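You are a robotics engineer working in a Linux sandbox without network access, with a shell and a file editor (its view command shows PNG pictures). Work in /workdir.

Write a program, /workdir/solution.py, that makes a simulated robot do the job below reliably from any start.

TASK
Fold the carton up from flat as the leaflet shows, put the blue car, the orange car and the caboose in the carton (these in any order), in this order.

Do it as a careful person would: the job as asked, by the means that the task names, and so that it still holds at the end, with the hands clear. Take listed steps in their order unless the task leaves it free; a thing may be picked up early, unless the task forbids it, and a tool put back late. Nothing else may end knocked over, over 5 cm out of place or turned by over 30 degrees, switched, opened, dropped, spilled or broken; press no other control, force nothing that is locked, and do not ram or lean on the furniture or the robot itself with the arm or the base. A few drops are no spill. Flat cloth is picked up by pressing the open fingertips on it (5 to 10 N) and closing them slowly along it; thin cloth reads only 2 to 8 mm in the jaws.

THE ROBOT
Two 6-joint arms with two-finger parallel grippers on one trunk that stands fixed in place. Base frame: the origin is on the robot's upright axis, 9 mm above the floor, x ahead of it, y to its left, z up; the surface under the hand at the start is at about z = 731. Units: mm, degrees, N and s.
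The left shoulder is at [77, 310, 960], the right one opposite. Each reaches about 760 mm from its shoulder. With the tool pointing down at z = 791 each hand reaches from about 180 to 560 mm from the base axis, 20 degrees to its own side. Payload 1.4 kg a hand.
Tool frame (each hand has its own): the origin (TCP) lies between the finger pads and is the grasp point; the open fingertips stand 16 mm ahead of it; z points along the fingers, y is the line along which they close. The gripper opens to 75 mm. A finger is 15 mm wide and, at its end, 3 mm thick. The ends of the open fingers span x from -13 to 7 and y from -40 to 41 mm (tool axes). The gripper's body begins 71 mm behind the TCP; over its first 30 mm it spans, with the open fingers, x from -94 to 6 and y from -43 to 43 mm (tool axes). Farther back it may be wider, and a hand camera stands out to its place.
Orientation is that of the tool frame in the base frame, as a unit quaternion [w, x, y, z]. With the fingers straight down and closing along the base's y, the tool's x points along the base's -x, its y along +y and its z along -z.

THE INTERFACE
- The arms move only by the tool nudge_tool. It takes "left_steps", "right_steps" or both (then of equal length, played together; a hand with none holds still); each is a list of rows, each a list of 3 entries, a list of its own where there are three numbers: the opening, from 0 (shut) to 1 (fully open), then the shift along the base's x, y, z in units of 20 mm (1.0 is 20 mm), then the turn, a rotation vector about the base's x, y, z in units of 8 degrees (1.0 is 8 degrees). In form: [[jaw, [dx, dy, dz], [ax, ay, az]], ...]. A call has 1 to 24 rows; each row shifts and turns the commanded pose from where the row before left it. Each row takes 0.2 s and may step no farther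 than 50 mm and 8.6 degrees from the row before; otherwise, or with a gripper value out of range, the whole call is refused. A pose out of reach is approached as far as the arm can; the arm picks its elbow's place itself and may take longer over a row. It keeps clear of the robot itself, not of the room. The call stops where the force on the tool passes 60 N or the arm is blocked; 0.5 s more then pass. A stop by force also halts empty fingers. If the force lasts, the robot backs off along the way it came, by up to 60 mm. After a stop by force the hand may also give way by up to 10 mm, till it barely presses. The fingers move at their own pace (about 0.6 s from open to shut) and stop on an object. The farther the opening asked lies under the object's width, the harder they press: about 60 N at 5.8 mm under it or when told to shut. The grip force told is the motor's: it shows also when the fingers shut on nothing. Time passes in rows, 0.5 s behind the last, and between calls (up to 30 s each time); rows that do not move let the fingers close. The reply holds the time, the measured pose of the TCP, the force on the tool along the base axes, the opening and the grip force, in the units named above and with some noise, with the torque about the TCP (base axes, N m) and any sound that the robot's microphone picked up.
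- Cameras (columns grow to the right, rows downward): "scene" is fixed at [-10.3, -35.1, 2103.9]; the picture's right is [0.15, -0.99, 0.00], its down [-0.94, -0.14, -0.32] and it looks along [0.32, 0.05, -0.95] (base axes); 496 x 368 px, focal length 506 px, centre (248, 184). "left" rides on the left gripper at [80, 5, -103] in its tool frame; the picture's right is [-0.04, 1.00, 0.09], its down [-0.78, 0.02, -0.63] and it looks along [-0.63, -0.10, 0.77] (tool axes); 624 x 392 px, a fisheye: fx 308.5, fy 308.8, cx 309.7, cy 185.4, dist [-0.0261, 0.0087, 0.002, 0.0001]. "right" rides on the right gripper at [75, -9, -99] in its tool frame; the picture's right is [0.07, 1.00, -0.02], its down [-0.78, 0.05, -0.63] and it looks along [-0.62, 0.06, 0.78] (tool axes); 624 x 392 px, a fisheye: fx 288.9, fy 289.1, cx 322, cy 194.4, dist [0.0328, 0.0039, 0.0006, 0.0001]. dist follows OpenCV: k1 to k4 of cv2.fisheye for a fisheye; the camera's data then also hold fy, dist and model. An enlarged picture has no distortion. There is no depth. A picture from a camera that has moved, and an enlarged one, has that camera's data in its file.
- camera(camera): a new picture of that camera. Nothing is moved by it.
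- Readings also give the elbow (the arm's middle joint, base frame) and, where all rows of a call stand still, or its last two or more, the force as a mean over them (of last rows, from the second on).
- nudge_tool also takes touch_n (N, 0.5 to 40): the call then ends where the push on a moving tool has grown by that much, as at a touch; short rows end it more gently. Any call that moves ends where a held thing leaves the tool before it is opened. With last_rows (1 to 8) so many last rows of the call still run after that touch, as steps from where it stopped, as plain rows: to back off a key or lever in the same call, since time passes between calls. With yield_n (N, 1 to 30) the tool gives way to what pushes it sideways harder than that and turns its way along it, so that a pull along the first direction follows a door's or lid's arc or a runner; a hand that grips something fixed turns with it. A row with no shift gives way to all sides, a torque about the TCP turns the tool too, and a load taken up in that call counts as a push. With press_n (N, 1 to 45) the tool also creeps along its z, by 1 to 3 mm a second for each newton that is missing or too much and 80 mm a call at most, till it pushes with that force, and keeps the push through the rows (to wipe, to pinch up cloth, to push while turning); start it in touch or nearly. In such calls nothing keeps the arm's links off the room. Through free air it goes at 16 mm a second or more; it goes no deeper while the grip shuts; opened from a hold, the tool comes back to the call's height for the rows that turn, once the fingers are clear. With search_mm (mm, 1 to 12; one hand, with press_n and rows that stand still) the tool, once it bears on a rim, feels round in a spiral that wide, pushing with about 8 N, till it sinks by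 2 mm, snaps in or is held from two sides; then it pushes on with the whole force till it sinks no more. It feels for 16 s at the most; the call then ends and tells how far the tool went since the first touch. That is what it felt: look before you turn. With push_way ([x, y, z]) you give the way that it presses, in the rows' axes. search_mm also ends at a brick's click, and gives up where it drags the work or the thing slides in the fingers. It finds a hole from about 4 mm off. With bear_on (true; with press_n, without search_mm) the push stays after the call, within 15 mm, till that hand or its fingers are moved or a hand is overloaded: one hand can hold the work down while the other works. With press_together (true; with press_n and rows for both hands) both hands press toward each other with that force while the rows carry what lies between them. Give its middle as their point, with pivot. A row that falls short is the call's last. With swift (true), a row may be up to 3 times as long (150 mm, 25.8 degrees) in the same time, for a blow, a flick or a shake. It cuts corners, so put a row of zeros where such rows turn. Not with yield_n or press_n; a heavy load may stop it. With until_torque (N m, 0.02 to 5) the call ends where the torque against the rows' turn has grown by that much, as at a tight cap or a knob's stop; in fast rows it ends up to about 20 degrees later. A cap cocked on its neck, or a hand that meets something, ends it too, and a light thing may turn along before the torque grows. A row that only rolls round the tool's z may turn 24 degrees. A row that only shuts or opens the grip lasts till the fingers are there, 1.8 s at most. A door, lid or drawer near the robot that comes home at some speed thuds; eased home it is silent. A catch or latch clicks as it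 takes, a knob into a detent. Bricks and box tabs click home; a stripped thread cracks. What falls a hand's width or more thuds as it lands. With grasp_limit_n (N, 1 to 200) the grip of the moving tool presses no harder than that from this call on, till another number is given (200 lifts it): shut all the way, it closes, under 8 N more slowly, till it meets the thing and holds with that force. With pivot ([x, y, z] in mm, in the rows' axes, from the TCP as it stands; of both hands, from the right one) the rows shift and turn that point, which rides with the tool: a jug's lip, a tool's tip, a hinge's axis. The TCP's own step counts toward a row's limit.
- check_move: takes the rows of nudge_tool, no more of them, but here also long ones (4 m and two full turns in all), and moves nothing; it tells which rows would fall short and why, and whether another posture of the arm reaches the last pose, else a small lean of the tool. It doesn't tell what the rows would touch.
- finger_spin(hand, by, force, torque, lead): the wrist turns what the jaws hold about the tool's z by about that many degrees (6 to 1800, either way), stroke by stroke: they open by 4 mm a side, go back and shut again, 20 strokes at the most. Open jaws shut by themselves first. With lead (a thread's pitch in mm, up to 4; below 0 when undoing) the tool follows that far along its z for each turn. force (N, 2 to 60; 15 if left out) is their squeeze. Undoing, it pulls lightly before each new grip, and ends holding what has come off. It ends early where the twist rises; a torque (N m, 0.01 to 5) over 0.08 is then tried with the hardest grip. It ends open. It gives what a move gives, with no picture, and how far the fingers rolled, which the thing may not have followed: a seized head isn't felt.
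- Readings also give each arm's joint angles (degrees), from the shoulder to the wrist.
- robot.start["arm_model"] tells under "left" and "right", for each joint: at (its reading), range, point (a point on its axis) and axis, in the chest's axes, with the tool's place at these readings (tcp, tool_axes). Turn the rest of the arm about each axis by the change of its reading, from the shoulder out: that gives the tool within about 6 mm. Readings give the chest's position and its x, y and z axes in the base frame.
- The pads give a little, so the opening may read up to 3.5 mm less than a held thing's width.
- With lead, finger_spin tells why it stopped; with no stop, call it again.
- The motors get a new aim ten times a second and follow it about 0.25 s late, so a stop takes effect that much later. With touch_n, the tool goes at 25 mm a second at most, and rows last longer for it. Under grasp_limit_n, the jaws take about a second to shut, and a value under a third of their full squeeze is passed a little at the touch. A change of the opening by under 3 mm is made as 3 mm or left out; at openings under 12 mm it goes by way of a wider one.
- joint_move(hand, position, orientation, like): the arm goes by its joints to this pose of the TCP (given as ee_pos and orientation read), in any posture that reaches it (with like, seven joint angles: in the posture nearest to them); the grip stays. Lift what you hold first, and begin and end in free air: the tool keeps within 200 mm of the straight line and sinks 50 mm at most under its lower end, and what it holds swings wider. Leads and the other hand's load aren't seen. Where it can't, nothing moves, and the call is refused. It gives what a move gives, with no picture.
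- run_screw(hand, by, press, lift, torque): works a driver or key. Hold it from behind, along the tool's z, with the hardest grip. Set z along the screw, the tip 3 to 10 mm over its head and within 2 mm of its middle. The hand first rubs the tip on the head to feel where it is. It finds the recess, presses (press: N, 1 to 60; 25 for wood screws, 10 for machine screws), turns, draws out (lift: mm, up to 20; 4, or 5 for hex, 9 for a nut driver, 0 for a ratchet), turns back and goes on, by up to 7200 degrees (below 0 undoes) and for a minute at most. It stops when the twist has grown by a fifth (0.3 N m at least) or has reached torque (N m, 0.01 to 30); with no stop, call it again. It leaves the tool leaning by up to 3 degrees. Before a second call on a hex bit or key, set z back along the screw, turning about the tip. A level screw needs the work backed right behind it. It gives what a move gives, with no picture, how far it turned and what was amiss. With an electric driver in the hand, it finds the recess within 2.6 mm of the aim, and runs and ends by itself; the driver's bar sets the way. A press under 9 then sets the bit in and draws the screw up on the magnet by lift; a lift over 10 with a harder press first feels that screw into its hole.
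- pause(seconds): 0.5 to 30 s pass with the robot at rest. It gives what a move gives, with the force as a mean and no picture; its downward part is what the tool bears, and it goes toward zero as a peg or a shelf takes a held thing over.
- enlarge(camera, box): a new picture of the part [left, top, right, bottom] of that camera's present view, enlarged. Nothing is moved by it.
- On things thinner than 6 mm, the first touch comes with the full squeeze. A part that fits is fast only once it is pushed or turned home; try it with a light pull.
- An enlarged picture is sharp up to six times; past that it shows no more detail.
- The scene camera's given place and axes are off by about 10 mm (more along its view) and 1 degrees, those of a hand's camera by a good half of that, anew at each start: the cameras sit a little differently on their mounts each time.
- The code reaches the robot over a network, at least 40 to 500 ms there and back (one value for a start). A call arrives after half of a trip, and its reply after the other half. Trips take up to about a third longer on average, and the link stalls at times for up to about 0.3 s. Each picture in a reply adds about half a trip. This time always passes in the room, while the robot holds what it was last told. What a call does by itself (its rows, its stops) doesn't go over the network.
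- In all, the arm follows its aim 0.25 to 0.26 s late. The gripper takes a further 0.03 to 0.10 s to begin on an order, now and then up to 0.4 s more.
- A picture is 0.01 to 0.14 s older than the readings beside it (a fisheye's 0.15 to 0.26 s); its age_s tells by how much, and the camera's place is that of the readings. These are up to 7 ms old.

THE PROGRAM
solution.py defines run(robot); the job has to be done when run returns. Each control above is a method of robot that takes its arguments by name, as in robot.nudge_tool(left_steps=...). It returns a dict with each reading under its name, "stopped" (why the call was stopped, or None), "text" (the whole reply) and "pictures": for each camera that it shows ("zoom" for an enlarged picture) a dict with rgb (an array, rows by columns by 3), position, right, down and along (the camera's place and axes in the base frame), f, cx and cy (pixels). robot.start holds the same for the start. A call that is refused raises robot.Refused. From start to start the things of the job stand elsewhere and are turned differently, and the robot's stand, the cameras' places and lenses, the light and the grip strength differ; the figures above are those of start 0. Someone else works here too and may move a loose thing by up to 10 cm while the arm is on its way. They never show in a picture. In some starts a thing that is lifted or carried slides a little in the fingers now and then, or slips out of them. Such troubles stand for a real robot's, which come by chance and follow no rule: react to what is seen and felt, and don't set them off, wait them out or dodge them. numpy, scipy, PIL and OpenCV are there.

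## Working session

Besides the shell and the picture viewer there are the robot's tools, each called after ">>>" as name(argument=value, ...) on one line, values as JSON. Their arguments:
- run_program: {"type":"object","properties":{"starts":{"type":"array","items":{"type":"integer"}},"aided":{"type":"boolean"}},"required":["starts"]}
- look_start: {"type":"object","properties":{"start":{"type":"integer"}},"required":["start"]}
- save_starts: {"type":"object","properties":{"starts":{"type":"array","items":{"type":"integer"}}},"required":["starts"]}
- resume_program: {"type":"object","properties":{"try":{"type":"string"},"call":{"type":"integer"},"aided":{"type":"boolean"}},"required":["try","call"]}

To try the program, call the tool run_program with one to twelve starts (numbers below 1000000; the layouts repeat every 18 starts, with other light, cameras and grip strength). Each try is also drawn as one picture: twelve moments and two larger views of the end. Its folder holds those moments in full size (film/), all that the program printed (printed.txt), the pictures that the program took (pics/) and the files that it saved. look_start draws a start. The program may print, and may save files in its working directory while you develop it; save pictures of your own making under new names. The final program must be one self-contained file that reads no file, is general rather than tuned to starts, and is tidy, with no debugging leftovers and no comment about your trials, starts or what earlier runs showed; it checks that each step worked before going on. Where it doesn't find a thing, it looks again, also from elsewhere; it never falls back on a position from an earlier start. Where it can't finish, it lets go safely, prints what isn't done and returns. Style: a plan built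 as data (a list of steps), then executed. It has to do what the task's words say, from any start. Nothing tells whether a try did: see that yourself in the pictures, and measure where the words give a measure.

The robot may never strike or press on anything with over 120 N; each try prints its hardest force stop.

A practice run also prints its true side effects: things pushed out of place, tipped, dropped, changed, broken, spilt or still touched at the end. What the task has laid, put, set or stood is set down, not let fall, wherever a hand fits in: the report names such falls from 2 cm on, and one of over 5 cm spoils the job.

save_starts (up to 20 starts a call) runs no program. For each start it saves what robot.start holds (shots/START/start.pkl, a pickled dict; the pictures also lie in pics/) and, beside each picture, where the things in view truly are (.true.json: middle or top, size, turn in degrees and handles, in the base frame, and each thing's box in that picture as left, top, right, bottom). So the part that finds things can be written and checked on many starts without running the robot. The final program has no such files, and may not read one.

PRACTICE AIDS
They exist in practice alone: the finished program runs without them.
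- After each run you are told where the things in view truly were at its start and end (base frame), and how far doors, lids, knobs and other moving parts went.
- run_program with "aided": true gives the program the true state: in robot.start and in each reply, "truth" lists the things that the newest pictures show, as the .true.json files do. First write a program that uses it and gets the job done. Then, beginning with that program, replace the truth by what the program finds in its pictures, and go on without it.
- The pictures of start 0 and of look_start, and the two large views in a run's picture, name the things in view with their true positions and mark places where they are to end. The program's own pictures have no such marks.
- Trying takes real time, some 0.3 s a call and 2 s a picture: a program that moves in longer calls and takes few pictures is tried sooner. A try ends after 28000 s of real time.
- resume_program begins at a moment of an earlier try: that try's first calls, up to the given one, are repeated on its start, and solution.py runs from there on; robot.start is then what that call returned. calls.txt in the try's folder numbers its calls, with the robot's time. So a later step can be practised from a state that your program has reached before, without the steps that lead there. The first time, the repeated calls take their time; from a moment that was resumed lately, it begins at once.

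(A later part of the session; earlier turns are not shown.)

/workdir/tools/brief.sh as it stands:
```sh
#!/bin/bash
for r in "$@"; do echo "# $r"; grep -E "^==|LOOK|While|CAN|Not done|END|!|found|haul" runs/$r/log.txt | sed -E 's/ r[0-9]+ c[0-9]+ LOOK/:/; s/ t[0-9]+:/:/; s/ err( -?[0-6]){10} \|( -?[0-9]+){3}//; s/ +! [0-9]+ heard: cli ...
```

```bash
cd /workdir && tools/brief.sh 077_start{22,21,19,23,24,27}
```

```text
# 077_start22
65 found ca bl or
== wall 1 0 48 83: 0 16 0 0 0 0 0 0 0 0 err -1 0 8 1 1 0 -1 -1 3 3 |
== wall 1 0 18 110: 0 25 0 0 0 0 0 0 0 0 err -1 1 8 0 1 0 -1 0 1 2 |
== wall 1 0 13 132: 0 73 0 -3 0 -3 0 0 0 0 err 0 1 8 0 1 1 -1 -1 2 3 |
== wall -1 0 inf haul l(305, 224, 748, -65) 149: 0 73 0 -3 0 -3 0 0 0 0 err -1 1 -14 1 2 0 0 -1 2 0 |
178: 16 73 0 -3 0 -3
== wall -1 0 56 TROUBLE no free way for the right hand 203: 16 73 0 -3 0 -3
== wall -1 0 inf sb1 237: 16 73 0 -3 0 -3
haul l(387, 92, 748, -67) 255: 16 73 0 -3 0 -3
277: 24 72 0 -3 0 -3
== wall -1 0 8 sb1 302: 73 72 -1 -3 -1 -3
e13 == ear -1 1 22 TROUBLE the carton isn't where it was 339: 73 72 -1 -3 82 -3
e21 == ear -1 1 24 sb1   ! 370 CHECK 6 l left hand would fall short: row 5, 6 (row 5: the arm would meet the robot's body; short by 30.0 mm and 0.0 degre   ! 371 CHECK 10 l left hand would fall short: row 9, 10 (row 9: the arm would meet the robot's body; short by 30.0 mm and 0.0 deg   ! 378 CHECK 11 l left hand would fall short: row 10, 11 (row 10: the arm would meet the robot's body; short by 30.0 mm and 0.0 d   ! 384 CHECK 7 l left hand would fall short: row 5, 6, 7 (row 5: the arm would meet the robot's body; short by 23.0 mm and 0.0 de   ! 385 CHECK 12 l left hand would fall short: row 10, 11, 12 (row 10: the arm would meet the robot's body; short by 22.0 mm and 0   ! 392 CHECK 11 l left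 hand would fall short: row 9, 10, 11 (row 9: the arm would meet the robot's body; short by 24.0 mm and 0.0   ! 398 CHECK 7 l left hand would fall short: row 6, 7 (row 6: the arm would meet the robot's body; short by 31.0 mm and 0.0 degre   ! 399 CHECK 10 l left hand would fall short: row 9, 10 (row 9: the arm would meet the robot's body; short by 30.0 mm and 0.0 deg   ! 406 CHECK 10 l left hand would fall short: row 9, 10 (row 9: the arm would meet the robot's body; short by 30.0 mm and 0.0 deg   ! 412 CHECK 7 l left hand would fall short: row 6, 7 (row 6: the arm would meet the robot's body; short by 30.0 mm and 0.0 degre   ! 413 CHECK 11 l left hand would fall short: row 10, 11 (row 10: the arm would meet the robot's body; short by 30.0 mm and 0.0 d   ! 420 CHECK 11 l left hand would fall short: row 10, 11 (row 10: the arm would meet the robot's body; short by 30.0 mm and 0.0 d TROUBLE no free way for the left hand 435: 73 57 -1 -3 82 78
== ear 1 1 inf haul l(320, 72, 746, -72) 452: 73 57 -1 -3 82 78
476: 73 57 -1 82 82 78
== ear -1 1 inf sb2 haul l(361, 74, 747, -77) 493: 73 74 -1 82 82 78
  ! 503 CHECK 12 l left hand would fall short: row 11, 12 (row 11: the arm would meet the robot's body; short by 14.0 mm and 0.0 d   ! 504 CHECK 14 l left hand would fall short: row 13, 14 (row 13: the arm would meet the robot's body; short by 14.0 mm and 0.0 d   ! 511 CHECK 14 l left hand would fall short: row 13, 14 (row 13: the arm would meet the robot's body; short by 14.0 mm and 0.0 d   ! 519 CHECK 7 l left hand would fall short: row 6, 7 (row 6: the arm would meet the robot's body; short by 12.0 mm and 0.0 degre   ! 520 CHECK 14 l left hand would fall short: row 13, 14 (row 13: the arm would meet the robot's body; short by 13.0 mm and 0.0 d   ! 527 CHECK 14 l left hand would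 fall short: row 13, 14 (row 13: the arm would meet the robot's body; short by 13.0 mm and 0.0 d   ! 535 CHECK 8 l left hand would fall short: row 7, 8 (row 7: the arm would meet the robot's body; short by 14.0 mm and 0.0 degre   ! 536 CHECK 15 l left hand would fall short: row 14, 15 (row 14: the arm would meet the robot's body; short by 13.0 mm and 0.0 d   ! 543 CHECK 15 l left hand would fall short: row 14, 15 (row 14: the arm would meet the robot's body; short by 13.0 mm and 0.0 d   ! 551 CHECK 10 l left hand would fall short: row 8, 9, 10 (row 8: the arm would meet the robot's body; short by 7.0 mm and 0.0 d   ! 552 CHECK 17 l left hand would fall short: row 15, 16, 17 (row 15: the arm would meet the robot's body; short by 7.0 mm and 0.   ! 559 CHECK 17 l left hand would fall short: row 15, 16, 17 (row 15: the arm would meet the robot's body; short by 7.0 mm and 0. TROUBLE no free way for the left hand 576: 73 74 -1 82 82 78
== ear -1 1 48 sb3 haul r(389, 92, 747, -67) 595: 73 73 -1 82 82 78
620: 61 73 79 82 82 78
== outer 647: 73 73 79 82 82 78 0 30 38
== outer 0 -1 67 haul r(327, 126, 747, -87) 668: 73 72 78 82 82 78 0 23 38
694: 73 72 77 82 82 78 34 23 38 44
== inner 0 -1 15 TROUBLE something props the inner wall up 730: 73 74 78 81 82 79 45 23 32 59
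== inner 0 -1 32 sb1 CAN'T dev stop
Not done: roll the side walls over till their tabs click (2 of 2 left)
Not done: put the cars in the carton (3 of 3 left)
END 734 1353.7
# 077_start21
63 found ca bl or
w9 w9 w4 == wall 1 0 27 haul l(424, 144, 744, -87) 143: 72
163: 71 16
== wall 1 0 20   ! 173 stopped in row 1 (left hand): the force on the tool passed its limit at 69 N (the readings are from after the stop)
TROUBLE stopped in row 1 (left hand): the force on the tool passed its limit at 69 N (the readings are from after the stop) 183: 71 24
w20 e11 e14 e15 e23 == outer 0 -1 10 331: 72 57 83 76 80 78 32 0 0 43
== outer 0 1 51 haul l(432, 120, 745, -89) 348: 72 57 83 76 80 78 23 0 0 43
380: 72 58 84 76 80 77 23 32 36 43
== inner 0 -1 15 TROUBLE something props the inner wall up 420: 72 72 82 73 80 78 45 24 37 55
== inner 0 -1 15 sb1 TROUBLE something props the inner wall up 469: 72 72 82 71 80 78 51 24 37 55
== inner 0 1 inf haul l(433, 120, 745, -89) 486: 72 72 82 71 80 77 48 24 37 55
TROUBLE something props the inner wall up 524: 72 72 84 76 80 78 45 50 48 54 err 0 0 0 -1 0 -1 14 2 -1 -8 |
== inner 0 1 0 sb1 TROUBLE something props the inner wall up 561: 82 72 84 76 80 78 47 51 51 55 err -10 0 -1 -1 0 0 -42 24 77 70 |
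== inner 0 1 0 sb2   ! 587 stopped in row 11 (left hand): the held thing left the tool
596: 72 72 76 76 80 86 49 22 80 54 err 0 0 0 0 0 -9 1 0 4 0 |
== inner 0 -1 5 sb2 CAN'T dev stop
Not done: roll the side walls over till their tabs click (2 of 2 left)
Not done: put the cars in the carton (3 of 3 left)
END 600 1377.4
# 077_start19
63 found ca bl or
w8 w9 w7 w14 w13 w21 e14 e16 e14 e20 == outer 307: 74 56 81 80 80 79 0 34 37
== outer 0 -1 12 333: 70 72 81 80 80 80 40 25 37 27
== inner 0 -1 10 TROUBLE something props the inner wall up 379: 74 72 81 79 77 80 40 26 37 52
== inner 0 -1 20 sb1 haul l(366, 215, 759, -89) 396: 74 71 81 79 80 80 31 25 37 52
CK   ! 425 stopped in row 3 (right hand): the force on the tool passed its limit at 63 N (the readings are from after the stop)
TROUBLE stopped in row 3 (right hand): the force on the tool passed its limit at 63 N (the readings are from after the stop) 445: 87 87 81 79 90 90 90 24 37 179
== inner 0 1 15   ! 462 stopped in row 6 (left hand): the force on the tool passed its limit at 60 N (the readings are from after the stop)
TROUBLE stopped in row 6 (left hand): the force on the tool passed its limit at 60 N (the readings are from after the stop) 475: 87 87 85 85 90 90 90 49 41 179
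== inner 0 -1 0 sb1 501: 87 87 85 85 90 90 90 48 41 179 err 0 3 0 0 0 0 0 -3 7 0 | -3
== inner 0 1 15 sb1   ! 523 stopped in row 9 (left hand): the held thing left the tool
CK 537: box
== inner 0 1 0 sb1 559: box
== blue car inf haul l(382, 194, 758, -112) 573: box
607: box bl(34 5 20 t89)
== caboose 641: box bl(34 5 20 t89) ca(-49 8 30 t0)
== orange car 15 684: box bl(38 4 20 t89) ca(-47 16 21 t88) or(-3 23 29 t1)
END 688 1544.8
# 077_start23
85 found ca bl or
w33 w9 w6 == wall -1 0 inf haul l(390, 82, 751, -90) 162: 1 70
181: 16 70
== wall -1 0 10   ! 191 left hand out of reach: row 3 (row 3: the arm would meet the other arm; short by 7.0 mm and 1.0 degrees)
TROUBLE a pose was out of reach 201: 17 70
== wall -1 0 22 sb1 haul l(402, 82, 751, -73) 217: 17 70
236: 26 70
== wall -1 0 12 sb1 260: 72 70 -5 -2 -5
e11 e14 e16 == ear 1 -1 inf haul r(381, 81, 748, -90) 352: 73 55 78 76 84
375: 73 60 78 76 84 81
== outer 404: 73 60 78 76 84 81 34 0 0 37
== outer 434: 73 60 79 76 84 81 33 32 39 37
== inner 480: 73 71 79 76 84 81 32 25 80 37 err 0 0 11 13 0 0 2 65 99 -1 |
== inner 499: 73 71 79 76 84 81 32 22 80 37
== inner 0 -1 5 536: 73 71 78 76 84 81 25 16 79 76
== inner 0 1 0 sb1 TROUBLE something props the inner wall up 564: 73 71 79 76 84 81 23 50 81 76
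== inner 0 -1 0 sb1 TROUBLE something props the inner wall up 593: 73 71 78 76 84 81 36 48 80 84
== inner 0 1 0 sb2 CAN'T dev stop
Not done: roll the side walls over till their tabs click (2 of 2 left)
Not done: put the cars in the carton (3 of 3 left)
END 597 1481.8
# 077_start24
73 found bl or ca
w49 == wall 1 0 29 109: 0 26 0 0 0 0 0 0 0 0 err 14 0 -3 0 -2 2 0 0 0 2 |
w17 == wall -1 0 inf haul l(375, 82, 763, -90) 149: 0 72
169: 16 71
w15 w9 e14 e18 == ear 1 1 41 haul l(381, 84, 758, -90) 274: 73 71 81 -1 79
299: 73 59 81 82 79
== ear 1 -1 inf haul r(364, 67, 760, -106) 320: 73 59 80 82 79
343: 73 57 80 82 79 82
== outer 0 1 4 370: 73 57 81 82 78 82 0 35 39
== outer 0 -1 12 396: 73 58 81 82 79 82 32 31 39 43
== inner 0 1 8 453: 73 72 81 82 78 80 26 24 82 42
== inner TROUBLE something props the inner wall up 490: 73 72 80 81 79 82 45 16 81 57
== inner 0 -1 19 sb1 haul r(375, 79, 759, -91) 509: 73 72 80 81 79 82 42 15 81 57
TROUBLE something props the inner wall up 546: 73 72 79 81 79 82 52 13 81 58
== inner 0 1 0 sb1 TROUBLE something props the inner wall up 578: 73 72 81 82 79 82 48 51 83 57 err 0 -1 -5 -48 1 0 1 -2 5 2 |
== inner 0 -1 inf sb2 haul l(380, 86, 759, -90) 595: 73 72 81 82 79 82 47 49 82 57
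TROUBLE the hands have no room for it 602: 73 72 81 82 79 82 47 49 82 57
== inner 0 1 0 sb2 CAN'T dev stop
Not done: roll the side walls over till their tabs click (2 of 2 left)
Not done: put the cars in the carton (3 of 3 left)
END 606 1460.2
# 077_start27
79 found bl or ca
== wall 1 0 35 97: 0 15 0 0 0 0 0 0 0 0 err -1 -1 74 1 1 1 -1 -1 2 2 |
w13 w13 == wall -1 0 inf haul l(375, 160, 755, -91) 158: 0 72 1 -6 0 -6
176: 15 72 1 -6 0 -6
w11 w14 e13 e17 == ear 1 1 inf haul l(381, 127, 752, -85) 281: 73 71 80 -6 88 -6
306: 73 56 80 79 88 -5
== ear 1 -1 inf haul l(365, 144, 752, -96) 324: 73 57 80 78 88 -4
347: 73 59 80 78 88 82
== outer 377: 73 59 81 79 88 82 0 34 34
== outer 0 -1 inf haul l(348, 161, 752, -92) 394: 73 59 81 78 88 82 0 33 34
419: 73 59 81 78 88 82 32 32 34 39
== inner 459: 73 73 81 79 87 82 30 25 69 38
== inner 0 1 0 sb1 TROUBLE something props the inner wall up 503: 73 73 81 79 87 83 31 45 70 38
== inner 0 -1 inf haul l(346, 102, 756, -91) 520: 72 73 80 79 87 83 30 43 69 38
558: 73 73 80 79 88 83 26 41 69 57
== inner 0 -1 15 sb1 TROUBLE something props the inner wall up 598: 73 73 80 79 88 83 42 33 68 64 err 0 1 0 -1 -1 0 1 -4 8 2 |
== inner 0 -1 inf sb2 haul l(351, 109, 755, -92) 615: 72 73 80 79 88 83 40 33 68 64
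TROUBLE something props the inner wall up 652: 73 73 80 79 88 83 47 33 68 65 err 0 0 -1 -1 0 0 2 11 -13 1 |
== inner 0 1 0 sb2 CAN'T dev stop
Not done: roll the side walls over till their tabs click (2 of 2 left)
Not done: put the cars in the carton (3 of 3 left)
END 656 1456.5
```

```bash
cd /workdir && diff tmp/src_074/70_folding.py src/70_folding.py
```

```text
65a66,71
> def astride_flap(frame, y, yaw, lean, slant, roll, reach):
>     """The inner fingertip on the inner wall, so far from its crease, and the other behind the outer wall, below its top."""
>     jaw = max((10 + reach * sin(roll)) / cos(slant) + 2, (16 + reach * cos(roll)) / sin(-slant))
>     return on_flap(frame, y, across_crease(yaw, lean, slant), (90, roll), min(jaw, FULL_JAW), 1, 58 - reach)
> 
> 
67,70c73,78
<     """The inner finger ploughs the outer wall upright and rides over its top onto the inner wall."""
<     rotation, crease = across_crease(yaw, lean, tilt), vec(-SIDE_HINGE, y, CARD / 2)
<     ways = [way(frame, crease + 52 * ray(angle) + 4.5 * ray(angle - 90), rotation, 14, pad(rotation, 14, 1), push * ray(angle + 90))
<             for angle, push in ((18, 0), (28, 4), (38, 5), (50, 4))]
---
>     """The inner finger ploughs the outer wall upright and rides onto the inner wall; the other keeps it from falling back."""
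>     ways = []
>     for angle, push in ((18, 0), (28, 4), (38, 5), (50, 4), (65, 4), (78, 4)):
>         rotation = across_crease(yaw, lean, np.interp(angle, (30, 70), (tilt / 2, tilt)))
>         point, jaw = vec(-SIDE_HINGE, y, CARD / 2) + 52 * ray(angle) + 4.5 * ray(angle - 90), np.interp(angle, (50, 78), (14, 45))
>         ways.append(way(frame, point, rotation, jaw, pad(rotation, jaw, 1), push * ray(angle + 90)))
72,74c80,82
<     ways += [on_flap(frame, y, rotation, shape, jaw, 1, depth) for *shape, jaw, depth in (
<         (62, 46, 14, 58), (76, 51, 14, 44), (90, 55, 14, 33), (90, 57, 40, 33), (90, 59, 62, 33), (90, 63, 62, 33))]
<     return [shifted(outside, 45 * Z), outside, *ways]
---
>     ways.append(on_flap(frame, y, rotation, (84, 55), jaw, 1, 58))
>     last = astride_flap(frame, y, yaw, lean, tilt, 64, 25)
>     return [shifted(outside, 45 * Z), outside, *ways, on_flap(frame, y, rotation, (90, 60), last.jaw, 1, 45), last]
80c88
<     ways = [on_wall(frame, y, across_crease(yaw, lean, tilt - np.interp(angle, (50, 90), (0, 15))), angle, 0.5, FULL_JAW)
---
>     ways = [on_wall(frame, y, across_crease(yaw, lean, np.interp(angle, (50, 90), (tilt / 2, tilt))), angle, 0.5, FULL_JAW)
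87,92c95,97
<     ways = []
<     for roll in np.linspace(np.clip(curl, 70, 110), 145, 8):
<         reach, slant = np.interp(roll, (70, 145), (26, 44)), np.interp(roll, (120, 145), (tilt, -8))
<         jaw = (10 + reach * sin(roll)) / cos(slant) + np.interp(roll, (70, 95), (16, 2))
<         ways.append(on_flap(frame, y, across_crease(yaw, lean, slant), (90, roll), jaw, 1, 58 - reach))
<     return ways + closing_up(frame, y, yaw, lean)
---
>     rolls = np.linspace(np.clip(curl, 70, 110), 145, 8)
>     stages = zip(np.interp(rolls, (70, 115, 145), (tilt, -20, -8)), rolls, np.interp(rolls, (70, 145), (26, 44)))
>     return [astride_flap(frame, y, yaw, lean, *stage) for stage in stages] + closing_up(frame, y, yaw, lean)
130c135
<             options.append(Option(cost, hand, [shifted(landed, 30 * Z), landed, tilted], angle))
---
>             options.append(Option(cost, hand, [shifted(landed, 30 * Z), landed, tilted, shifted(tilted, 37 * Z)], angle))
209c214
<         for hand, *stance in self.stances((-25, 0, 25), (-20, -10)):
---
>         for hand, *stance in self.stances((-25, 0, 25), (-38, -30, -22)):
212c217
<             cost = abs(lean) / 2 + (tilt + 20) / 2 + abs(y) / 5
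---
>             cost = abs(lean) / 2 + tilt + 38 + abs(y) / 5
290c295
<         for x, y, yaw in product(range(-60, 61, 15), range(-140, 141, 20), range(-24, 25, 6)):
---
>         for x, y, yaw in product(range(-60, 61, 15), range(-160, 161, 20), range(-24, 25, 6)):
387c392
<         _, hand, (_, landed, tilted), angle = self.arrive(*self.moves.pinches(wall))
---
>         _, hand, (_, landed, tilted, clear), angle = self.arrive(*self.moves.pinches(wall))
411c416
<         rig.move(hand, free._replace(jaw=shut), free, free, shifted(free, 30 * Z), grasp_limit_n=10)
---
>         rig.move(hand, free._replace(jaw=shut), free, free, clear, grasp_limit_n=10)
```

```bash
cd /workdir && cat dev/p.py dev/t7.py tools/lg.sh; ls tools; tools/lg.sh 077_start24 396 490 | cut -c1-170
```

```text
SPL=99; FROM=9999; CAMS=()
def ACT(job):
    job.space.restlessness=12
    for k in range(6):
        w,h=job.folder.moves.wall_sweeps(WALLS[1])
        for o in (w,h):
            print(o.hand.name,'%.0f'%o.cost,o.ways[0].pose[:3,3],np.degrees(o.hand.solve(o.ways[:1])[0][0]),job.space.margins(o.hand,o.ways[:1]).ravel().round()); G['short']=0; job.rig.allows(o.hand,o.ways[:1])


def run(robot):
    job=boot(robot,STATE); rig=job.rig
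    G['split']=SPL
    def hook():
        if G['spy'].n>FROM: [rig.robot.camera(camera=c) for c in CAMS]
    G['hook']=hook
    try: ACT(job)
    except Trouble as e: print("CAN'T",e)
#!/bin/bash
# compact log: lg.sh RUN [from-call [to-call]]
awk -v a=${2:-0} -v b=${3:-99999} '$1+0>0{n=$1+0} n>=a&&n<=b' runs/$1/log.txt | grep -vE "hoist|down|follow" | sed 's/ c=(\([0-9]*\), \([0-9-]*\), \([0-9]*\), \([0-9-]*\))/ c\1,\2,\3,\4/; s/\.[0-9]* / /g; s/\.[0-9]*\]/]/g' | tr -s ' ' | cut -c1-${W:-125}
brief.sh
calfit.py
clean.py
dry.py
env.py
lay.py
lay2.py
lg.sh
mkstate.py
mont.py
rect.py
stiff.py
sub.py
truths.py
views.py
396 t884 r1014 c172 LOOK 73 58 81 82 79 82 32 31 39 43 err 0 0 0 0 0 0 3 2 -1 -3 | 0 0 0
== inner 0 1 8 sb0
402 hover r sh0 [-0 -0 0] [-0 0 0]
407 hold r [ 1 -7 -3] w8 g13 F [ 0 2 22] H1 fw=89 lfe=84 rfe=84 row=28
411 hover l sh0 [ 0 -0 1] [-0 0 0]
415 under l [-0 1 -1] w13 g0 F [ 6 2 -2] H21 lfe=85 liw=2 low=37 lwt=56
416 w8 l [ 11 17 -11] w53 g0 F [ 9 10 -2] H22 lbe=104 lfe=90 liw=1 low=90 lwt=42 c373,58,761,-110
421 hover r sh0 [-0 3 1] [ 0 -0 0]
424 hold r [-7 -5 -7] w7 g1 F [ 0 0 24] H-2 bw=84 fw=73 lbe=83 lfe=81 low=51 lwt=43 rbe=81 rfe=78 c341,8,758,-107
425 w8 l [1 8 1] w37 g0 F [0 4 6] H24 bw=83 fw=76 lbe=90 lfe=90 liw=7 low=16 lwt=129 row=26
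427 w24 l [ 0 4 -1] w8 g0 F [ 8 0 -1] H24 lbe=82 lfe=81 liw=2 low=2 lwt=105
429 seat l [ 1 116 -6] w8 g0 F [ 1 1 29] H24 liw=3 low=0 lwt=108
430 off l [ 0 111 73] w22 g0 F [ 1 1 -3] H25 liw=2 low=24 lwt=81
438 match 3 sh0.82
445 match 3 sh0.88
453 located bl[7 2 -2 y0 r0 L+0]
453 t1052 r1345 c310 LOOK 73 72 81 82 78 80 26 24 82 42 err 0 1 0 1 0 -1 1 1 4 0 | -1 0 0
== inner 0 -1 1 sb0
457 hover l sh0 [-0 -2 1] [-0 0 0 ]
460 hold l [ 3 0 -2] w10 g24 F [-4 1 26] H2 fw=88 low=23
464 hover r sh0 [-0 1 0] [ 0 -0 -0]
467 under r [-3 -4 0] w14 g0 F [-3 -5 3] H24 fw=87 low=22 rfe=80 riw=4 row=25 rwt=63
468 w8 r [ 0 -14 -9] w44 g0 F [ 2 -9 -2] H24 fw=89 low=17 lwt=80 rbe=105 rfe=93 riw=2 row=91 rwt=56 c340,3,758,-106
473 hover l sh0 [-1 -3 0] [-0 0 0]
476 hold l [-4 3 -7 ] w9 g5 F [ 0 1 22] H-2 bw=88 fw=73 liw=1 low=16 rbe=87 rfe=79 row=51 rwt=48 c352,54,758,-106
477 w8 r [-2 23 20] w39 g1 F [ 3 -9 37] H22 fw=86 rbe=90 rfe=114 riw=5 row=79 rwt=97
While trying to roll the side walls over till their tabs click: something props the inner wall up
490 match 3 sh0.92
490 t1128 r1543 c367 LOOK 73 72 80 81 79 82 45 16 81 57 err 0 -1 0 0 0 0 1 1 2 2 | 0 0 0
== inner 0 -1 19 sb1
```

```bash
cd /workdir && for r in 074_start{35,20,33,29,21}; do echo "# $r"; tools/lg.sh $r | awk '/^== inner/{p=1} /^== (ear|wall|outer|blue|or|cab)/{p=0} p' | grep -E "^==| w[0-9]+ | hold |While" | grep -v " w15 \| w12 \| w18 " | cut -c1-120 | head -24; done
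```

```text
# 074_start35
== inner 0 1 5 sb0
398 hold r [ 0 -8 -2] w5 g1 F [-1 -1 15] H-2 bw=59 fw=85 rfe=80 row=34 c412,177,750,-107
406 w9 l [-0 -3 4] w62 g1 F [-4 -2 3] H18 lbe=104 lfe=89 liw=5 low=83 lwt=61 rfe=79
416 hold r [ -5 -9 -10] w5 g4 F [ 0 0 24] H3 bw=87 fw=78 lbe=89 lfe=88 liw=6 low=82 rbe=82 row=33 rwt=36 c410,176,750,-1
417 w8 l [-1 -2 4] w37 g1 F [5 2 2] H24 fw=90 lbe=90 lfe=95 liw=35 low=90 lwt=99 rfe=86
420 w24 l [ 0 -0 -1] w9 g13 F [-6 -4 -1] H26 fw=87 lfe=90 liw=100 lwt=81 c409,175,751,-108
422 seat l [-26 102 -6] w9 g13 F [-3 1 41] H26 bw=88 liw=98 lwt=82 c409,175,750,-108
423 off l [-21 108 73] w22 g0 F [ 1 0 -4] H27 liw=97
== inner 0 1 0 sb0
438 land l [ -2 104 63] w0 g35 F [-3 0 7] H1 
439 top l [ -7 101 56] w0 g35 F [ 1 2 26] H1 liw=88 lwt=91
== inner 0 -1 6 sb0
454 hold l [ 0 -1 -8 ] w0 g35 F [-9 3 31] H-1 bw=85 c406,177,750,-108
463 under r [-0 -0 2] w14 g0 F [-2 -8 4] H32 rbe=82 rfe=84 riw=5 row=42 rwt=55
464 w9 r [-1 5 1] w62 g0 F [0 2 0] H32 rbe=88 rfe=89 riw=8 row=80 rwt=67
465 w8 r [-0 -3 23] w38 g0 F [ -9 -10 41] H32 bw=86 rbe=90 rfe=90 riw=10 row=90 rwt=74
While trying to roll the side walls over till their tabs click: something props the inner wall up
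== inner 0 -1 inf sb1
493 grip l [ 1 2 -0] w2 g31 F [-4 -2 2] H-3 fw=89 rbe=85 rfe=87 c429,240,750,-108
494 haul l [ 0 0 -3] w2 g31 F [-2 2 5] H-2 fw=90 rfe=88 c427,150,750,-91
510 hold l [-12 4 -8] w0 g29 F [ 2 -3 31] H-3 
516 under r [-1 1 0] w16 g0 F [-6 -5 2] H31 
517 w9 r [-2 4 -1] w62 g1 F [6 6 0] H28 rbe=89 rfe=89 riw=7 row=84 rwt=66 c427,151,750,-91
519 w8 r [-3 -1 -0] w36 g1 F [4 4 3] H38 rbe=90 rfe=90 riw=39 row=90 rwt=100
# 074_start20
== inner 0 1 10 sb0
423 hold r [ 3 -8 -3] w5 g1 F [ 1 4 17] H-2 fw=85 rfe=81 row=31 c360,197,746,-106
429 under l [-2 1 0] w13 g0 F [4 5 0] H16 lfe=79 liw=6 low=33 lwt=62
430 w9 l [ 1 -5 2] w62 g0 F [-1 -1 5] H17 lbe=106 lfe=89 liw=5 low=85 lwt=59 c361,197,746,-106
440 hold r [-3 -5 -6] w8 g9 F [-1 -1 19] H4 bw=90 fw=79 lbe=89 lfe=88 liw=6 low=84 lwt=60 rbe=86 row=29 rwt=45 c360,196,
441 w8 l [ 0 -4 4] w38 g1 F [-1 0 8] H20 fw=87 lbe=90 lfe=90 liw=37 low=90 lwt=100
444 w24 l [-1 -2 -0] w9 g14 F [-7 -4 0] H24 fw=84 liw=111 lwt=69 c359,196,747,-106
447 seat l [-27 103 -4] w9 g15 F [ 8 4 50] H24 fw=87 liw=97 lwt=83 c359,196,746,-106
448 off l [-19 108 75] w22 g0 F [ 0 1 -3] H26 liw=96
== inner 0 1 0 sb0
462 land l [ -3 102 62] w0 g44 F [-2 -1 14] H-2 
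463 top l [-8 99 55] w0 g45 F [ 1 1 28] H-0 liw=85 lwt=95
== inner 0 -1 0 sb0
480 hold l [-6 -0 -3] w0 g37 F [ 0 0 28] H-2 
487 under r [1 4 3] w14 g0 F [-2 -5 2] H28 rbe=87 rfe=83 riw=1 row=36 rwt=50
488 w9 r [2 4 1] w62 g0 F [-1 -3 1] H28 rbe=88 rfe=87 riw=7 row=62 rwt=83
489 w8 r [-1 -7 21] w38 g1 F [ 5 -10 34] H29 rbe=90 rfe=93 riw=-1 row=66 rwt=106
While trying to roll the side walls over till their tabs click: something props the inner wall up
== inner 0 -1 inf sb1
509 grip l [ 0 -0 1] w2 g33 F [-2 -2 0] H-3 fw=90 rfe=86 c379,252,747,-107
510 haul l [-1 -1 -3 ] w2 g33 F [-2 2 4] H-2 fw=91 rfe=88 c384,196,747,-90
533 hold l [-4 0 -6] w0 g45 F [-1 1 32] H2 
538 under r [3 2 2] w14 g0 F [-1 -6 3] H32 rbe=87 row=36 rwt=61
539 w9 r [-0 -2 -3] w62 g1 F [1 3 2] H33 riw=2 row=41 rwt=77
# 074_start33
== inner 0 -1 5 sb0
366 under r [-1 -0 2] w13 g0 F [-2 -1 3] H25 fw=88 lfe=82 rfe=84 riw=6 row=32 rwt=52
367 w9 r [0 5 1] w62 g0 F [2 1 3] H24 fw=89 low=24 rbe=105 rfe=89 riw=7 row=85 rwt=57
377 hold l [-5 3 -5] w13 g24 F [ 3 -1 22] H3 bw=89 fw=80 lfe=81 low=23 rbe=89
378 w8 r [0 2 3] w38 g0 F [-6 -3 6] H22 lbe=83 low=20 rbe=90 rfe=92 riw=34 row=90 rwt=100
380 w24 r [ 0 0 -0] w9 g26 F [8 4 1] H21 bw=90 lbe=84 low=21 rfe=90 riw=113 rwt=67
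383 seat r [ 18 -109 1 ] w9 g18 F [-5 0 39] H22 riw=100 rwt=80
384 off r [ 25 -104 80] w22 g0 F [ 1 0 -4] H23 lbe=85 riw=98 rwt=81
== inner 0 1 0 sb0
399 hold r [-3 -6 -9] w0 g38 F [ 2 3 29] H-1 
407 under l [-1 0 4] w14 g0 F [-7 2 1] H30 lbe=86 lfe=82 liw=6 low=36 lwt=43
408 w9 l [-0 -5 4] w62 g0 F [2 0 4] H31 lbe=89 lfe=89 liw=9 low=79 lwt=59
409 w8 l [-1 -3 5] w39 g1 F [-7 4 6] H29 lbe=90 lfe=90 liw=33 low=90 lwt=100
411 w24 l [ 0 -2 1] w9 g36 F [ 5 -3 0] H29 liw=108 lwt=72
414 seat l [ -6 108 10] w9 g14 F [ 1 -2 30] H29 liw=99 lwt=81
415 off l [ 0 107 92] w22 g0 F [ 1 -2 -4] H30 liw=98
== inner 0 1 0 sb0
429 land l [ 1 104 63] w0 g39 F [ 5 -3 12] H-3 
430 top l [ -3 105 54] w0 g39 F [ 2 -2 32] H-3 liw=88 lwt=92
== inner 0 -1 0 sb0
445 land r [ -2 -106 63 ] w0 g41 F [-2 -1 3] H0 
446 top r [ -6 -107 56] w0 g41 F [ 1 3 29] H0 riw=89 rwt=90
# 074_start29
== inner 0 -1 10 sb0
386 hold l [-1 4 -3] w5 g1 F [ 1 -3 16] H2 fw=86 low=30 lwt=40 c418,-88,742,-89
392 under r [0 0 0] w14 g0 F [-4 -2 4] H15 rfe=82 riw=2 row=42 rwt=52
393 w9 r [2 5 0] w62 g0 F [3 0 3] H15 rbe=107 rfe=89 riw=4 row=84 rwt=63 c419,-88,742,-89
403 hold l [-7 5 -5] w6 g2 F [ 4 -1 17] H1 bw=87 fw=80 low=29 rbe=89 rfe=88 riw=6 row=83 c416,-87,742,-88
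404 w8 r [0 3 3] w38 g0 F [-1 -1 8] H17 fw=89 rbe=90 rfe=94 riw=39 row=90 rwt=100
406 w24 r [ 1 3 -3] w9 g11 F [ 8 5 -2] H22 fw=84 rfe=90 riw=112 rwt=68 c415,-86,742,-88
408 seat r [ -7 -108 -1 ] w10 g13 F [ 3 3 31] H22 fw=87 riw=94 rwt=86
409 off r [ 1 -108 79] w22 g0 F [ 1 1 -4] H23 
== inner 0 1 0 sb0
424 hold r [-11 -4 -8] w0 g35 F [ 4 1 28] H0 
430 under l [-2 0 1] w14 g0 F [-6 3 3] H28 lbe=84 lfe=83 liw=2 low=39 lwt=47
431 w9 l [-0 -5 -0] w62 g0 F [-8 4 2] H30 lbe=88 lfe=88 liw=6 low=77 lwt=74
432 w8 l [-1 -3 4] w37 g0 F [-5 5 7] H27 lbe=90 lfe=90 liw=34 low=90 lwt=100
435 w24 l [-0 -0 -3] w9 g11 F [ 8 -8 -4] H31 fw=88 liw=115 lwt=64 c414,-87,742,-88
436 seat l [ -4 112 2] w9 g13 F [ 0 -1 29] H32 fw=89 liw=96 lwt=84
437 off l [ 0 107 81] w22 g0 F [ 1 0 -3] H32 
== inner 0 1 0 sb0
455 land r [ -1 109 62] w0 g40 F [1 1 5] H1 
456 top r [ -4 106 54] w0 g39 F [ 1 2 28] H1 liw=89 lwt=92
== inner 0 -1 0 sb0
474 land r [ -3 -101 60] w0 g39 F [5 2 8] H-0 
475 top r [ -8 -101 53] w0 g40 F [ 3 0 29] H-0 riw=89 rwt=90
# 074_start21
== inner 0 -1 10 sb0
373 hold l [ 1 2 -0] w7 g10 F [-2 2 19] H-1 fw=89 lfe=78 low=15 rfe=84
381 w9 r [1 4 1] w62 g0 F [4 1 2] H22 low=19 rbe=98 rfe=89 riw=4 row=80 rwt=67 c412,133,744,-74
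391 hold l [-3 5 -3] w8 g9 F [-3 1 16] H2 bw=88 fw=79 low=22 rbe=89 rfe=87 riw=5 row=79 rwt=69
392 w8 r [ 0 7 15] w38 g2 F [-8 -6 24] H19 fw=91 lfe=78 low=2 rbe=94 rfe=106 riw=18 row=90 rwt=94
While trying to roll the side walls over till their tabs click: something props the inner wall up
== inner 0 -1 10 sb1
420 hold l [ 4 2 -1 ] w13 g21 F [-2 2 19] H0 fw=90 low=9 rfe=88 c411,139,744,-73
427 w9 r [-1 4 1] w62 g0 F [ 0 -1 2] H22 rbe=96 rfe=89 riw=10 row=75 rwt=69
437 hold l [-3 8 -2] w10 g24 F [ 3 -2 17] H1 bw=90 fw=77 low=9 rbe=89 rfe=85 riw=11 row=74 rwt=70 c412,139,744,-73
438 w8 r [-5 4 25] w37 g0 F [-14 -7 40] H15 fw=79 rbe=94 rfe=111 riw=5 row=91 rwt=74
While trying to roll the side walls over till their tabs click: something props the inner wall up
== inner 0 1 inf sb0
460 grip l [ 2 -0 -0] w2 g29 F [ 0 -3 3] H1 fw=89 rfe=87 row=50 c411,144,744,-72
461 haul l [ 3 1 -4] w2 g29 F [-3 2 2] H1 bw=71 fw=88 rfe=86 row=49 c431,124,745,-87
While trying to roll the side walls over till their tabs click: the hands have no room for it
== inner 0 -1 15 sb2
484 grip l [ 0 -1 0] w2 g29 F [ 1 -2 2] H1 fw=89 low=13 rfe=87
485 haul l [ 0 -2 -4] w2 g28 F [0 1 3] H2 rfe=86 c429,122,745,-88
499 hold l [ 3 0 -1] w9 g13 F [-3 1 20] H-2 fw=89 rfe=87 row=48
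508 w9 r [0 6 0] w62 g0 F [4 4 1] H20 rbe=100 rfe=89 riw=10 row=79 rwt=67
516 hold l [-6 1 -6] w11 g24 F [-3 1 25] H0 bw=89 fw=79 rbe=89 rfe=87 riw=11 row=78 rwt=68 c430,122,744,-88
517 w8 r [-3 2 23] w38 g2 F [-12 -10 48] H25 fw=81 rbe=111 rfe=105 riw=13 row=91 rwt=71
While trying to roll the side walls over till their tabs click: something props the inner wall up
```

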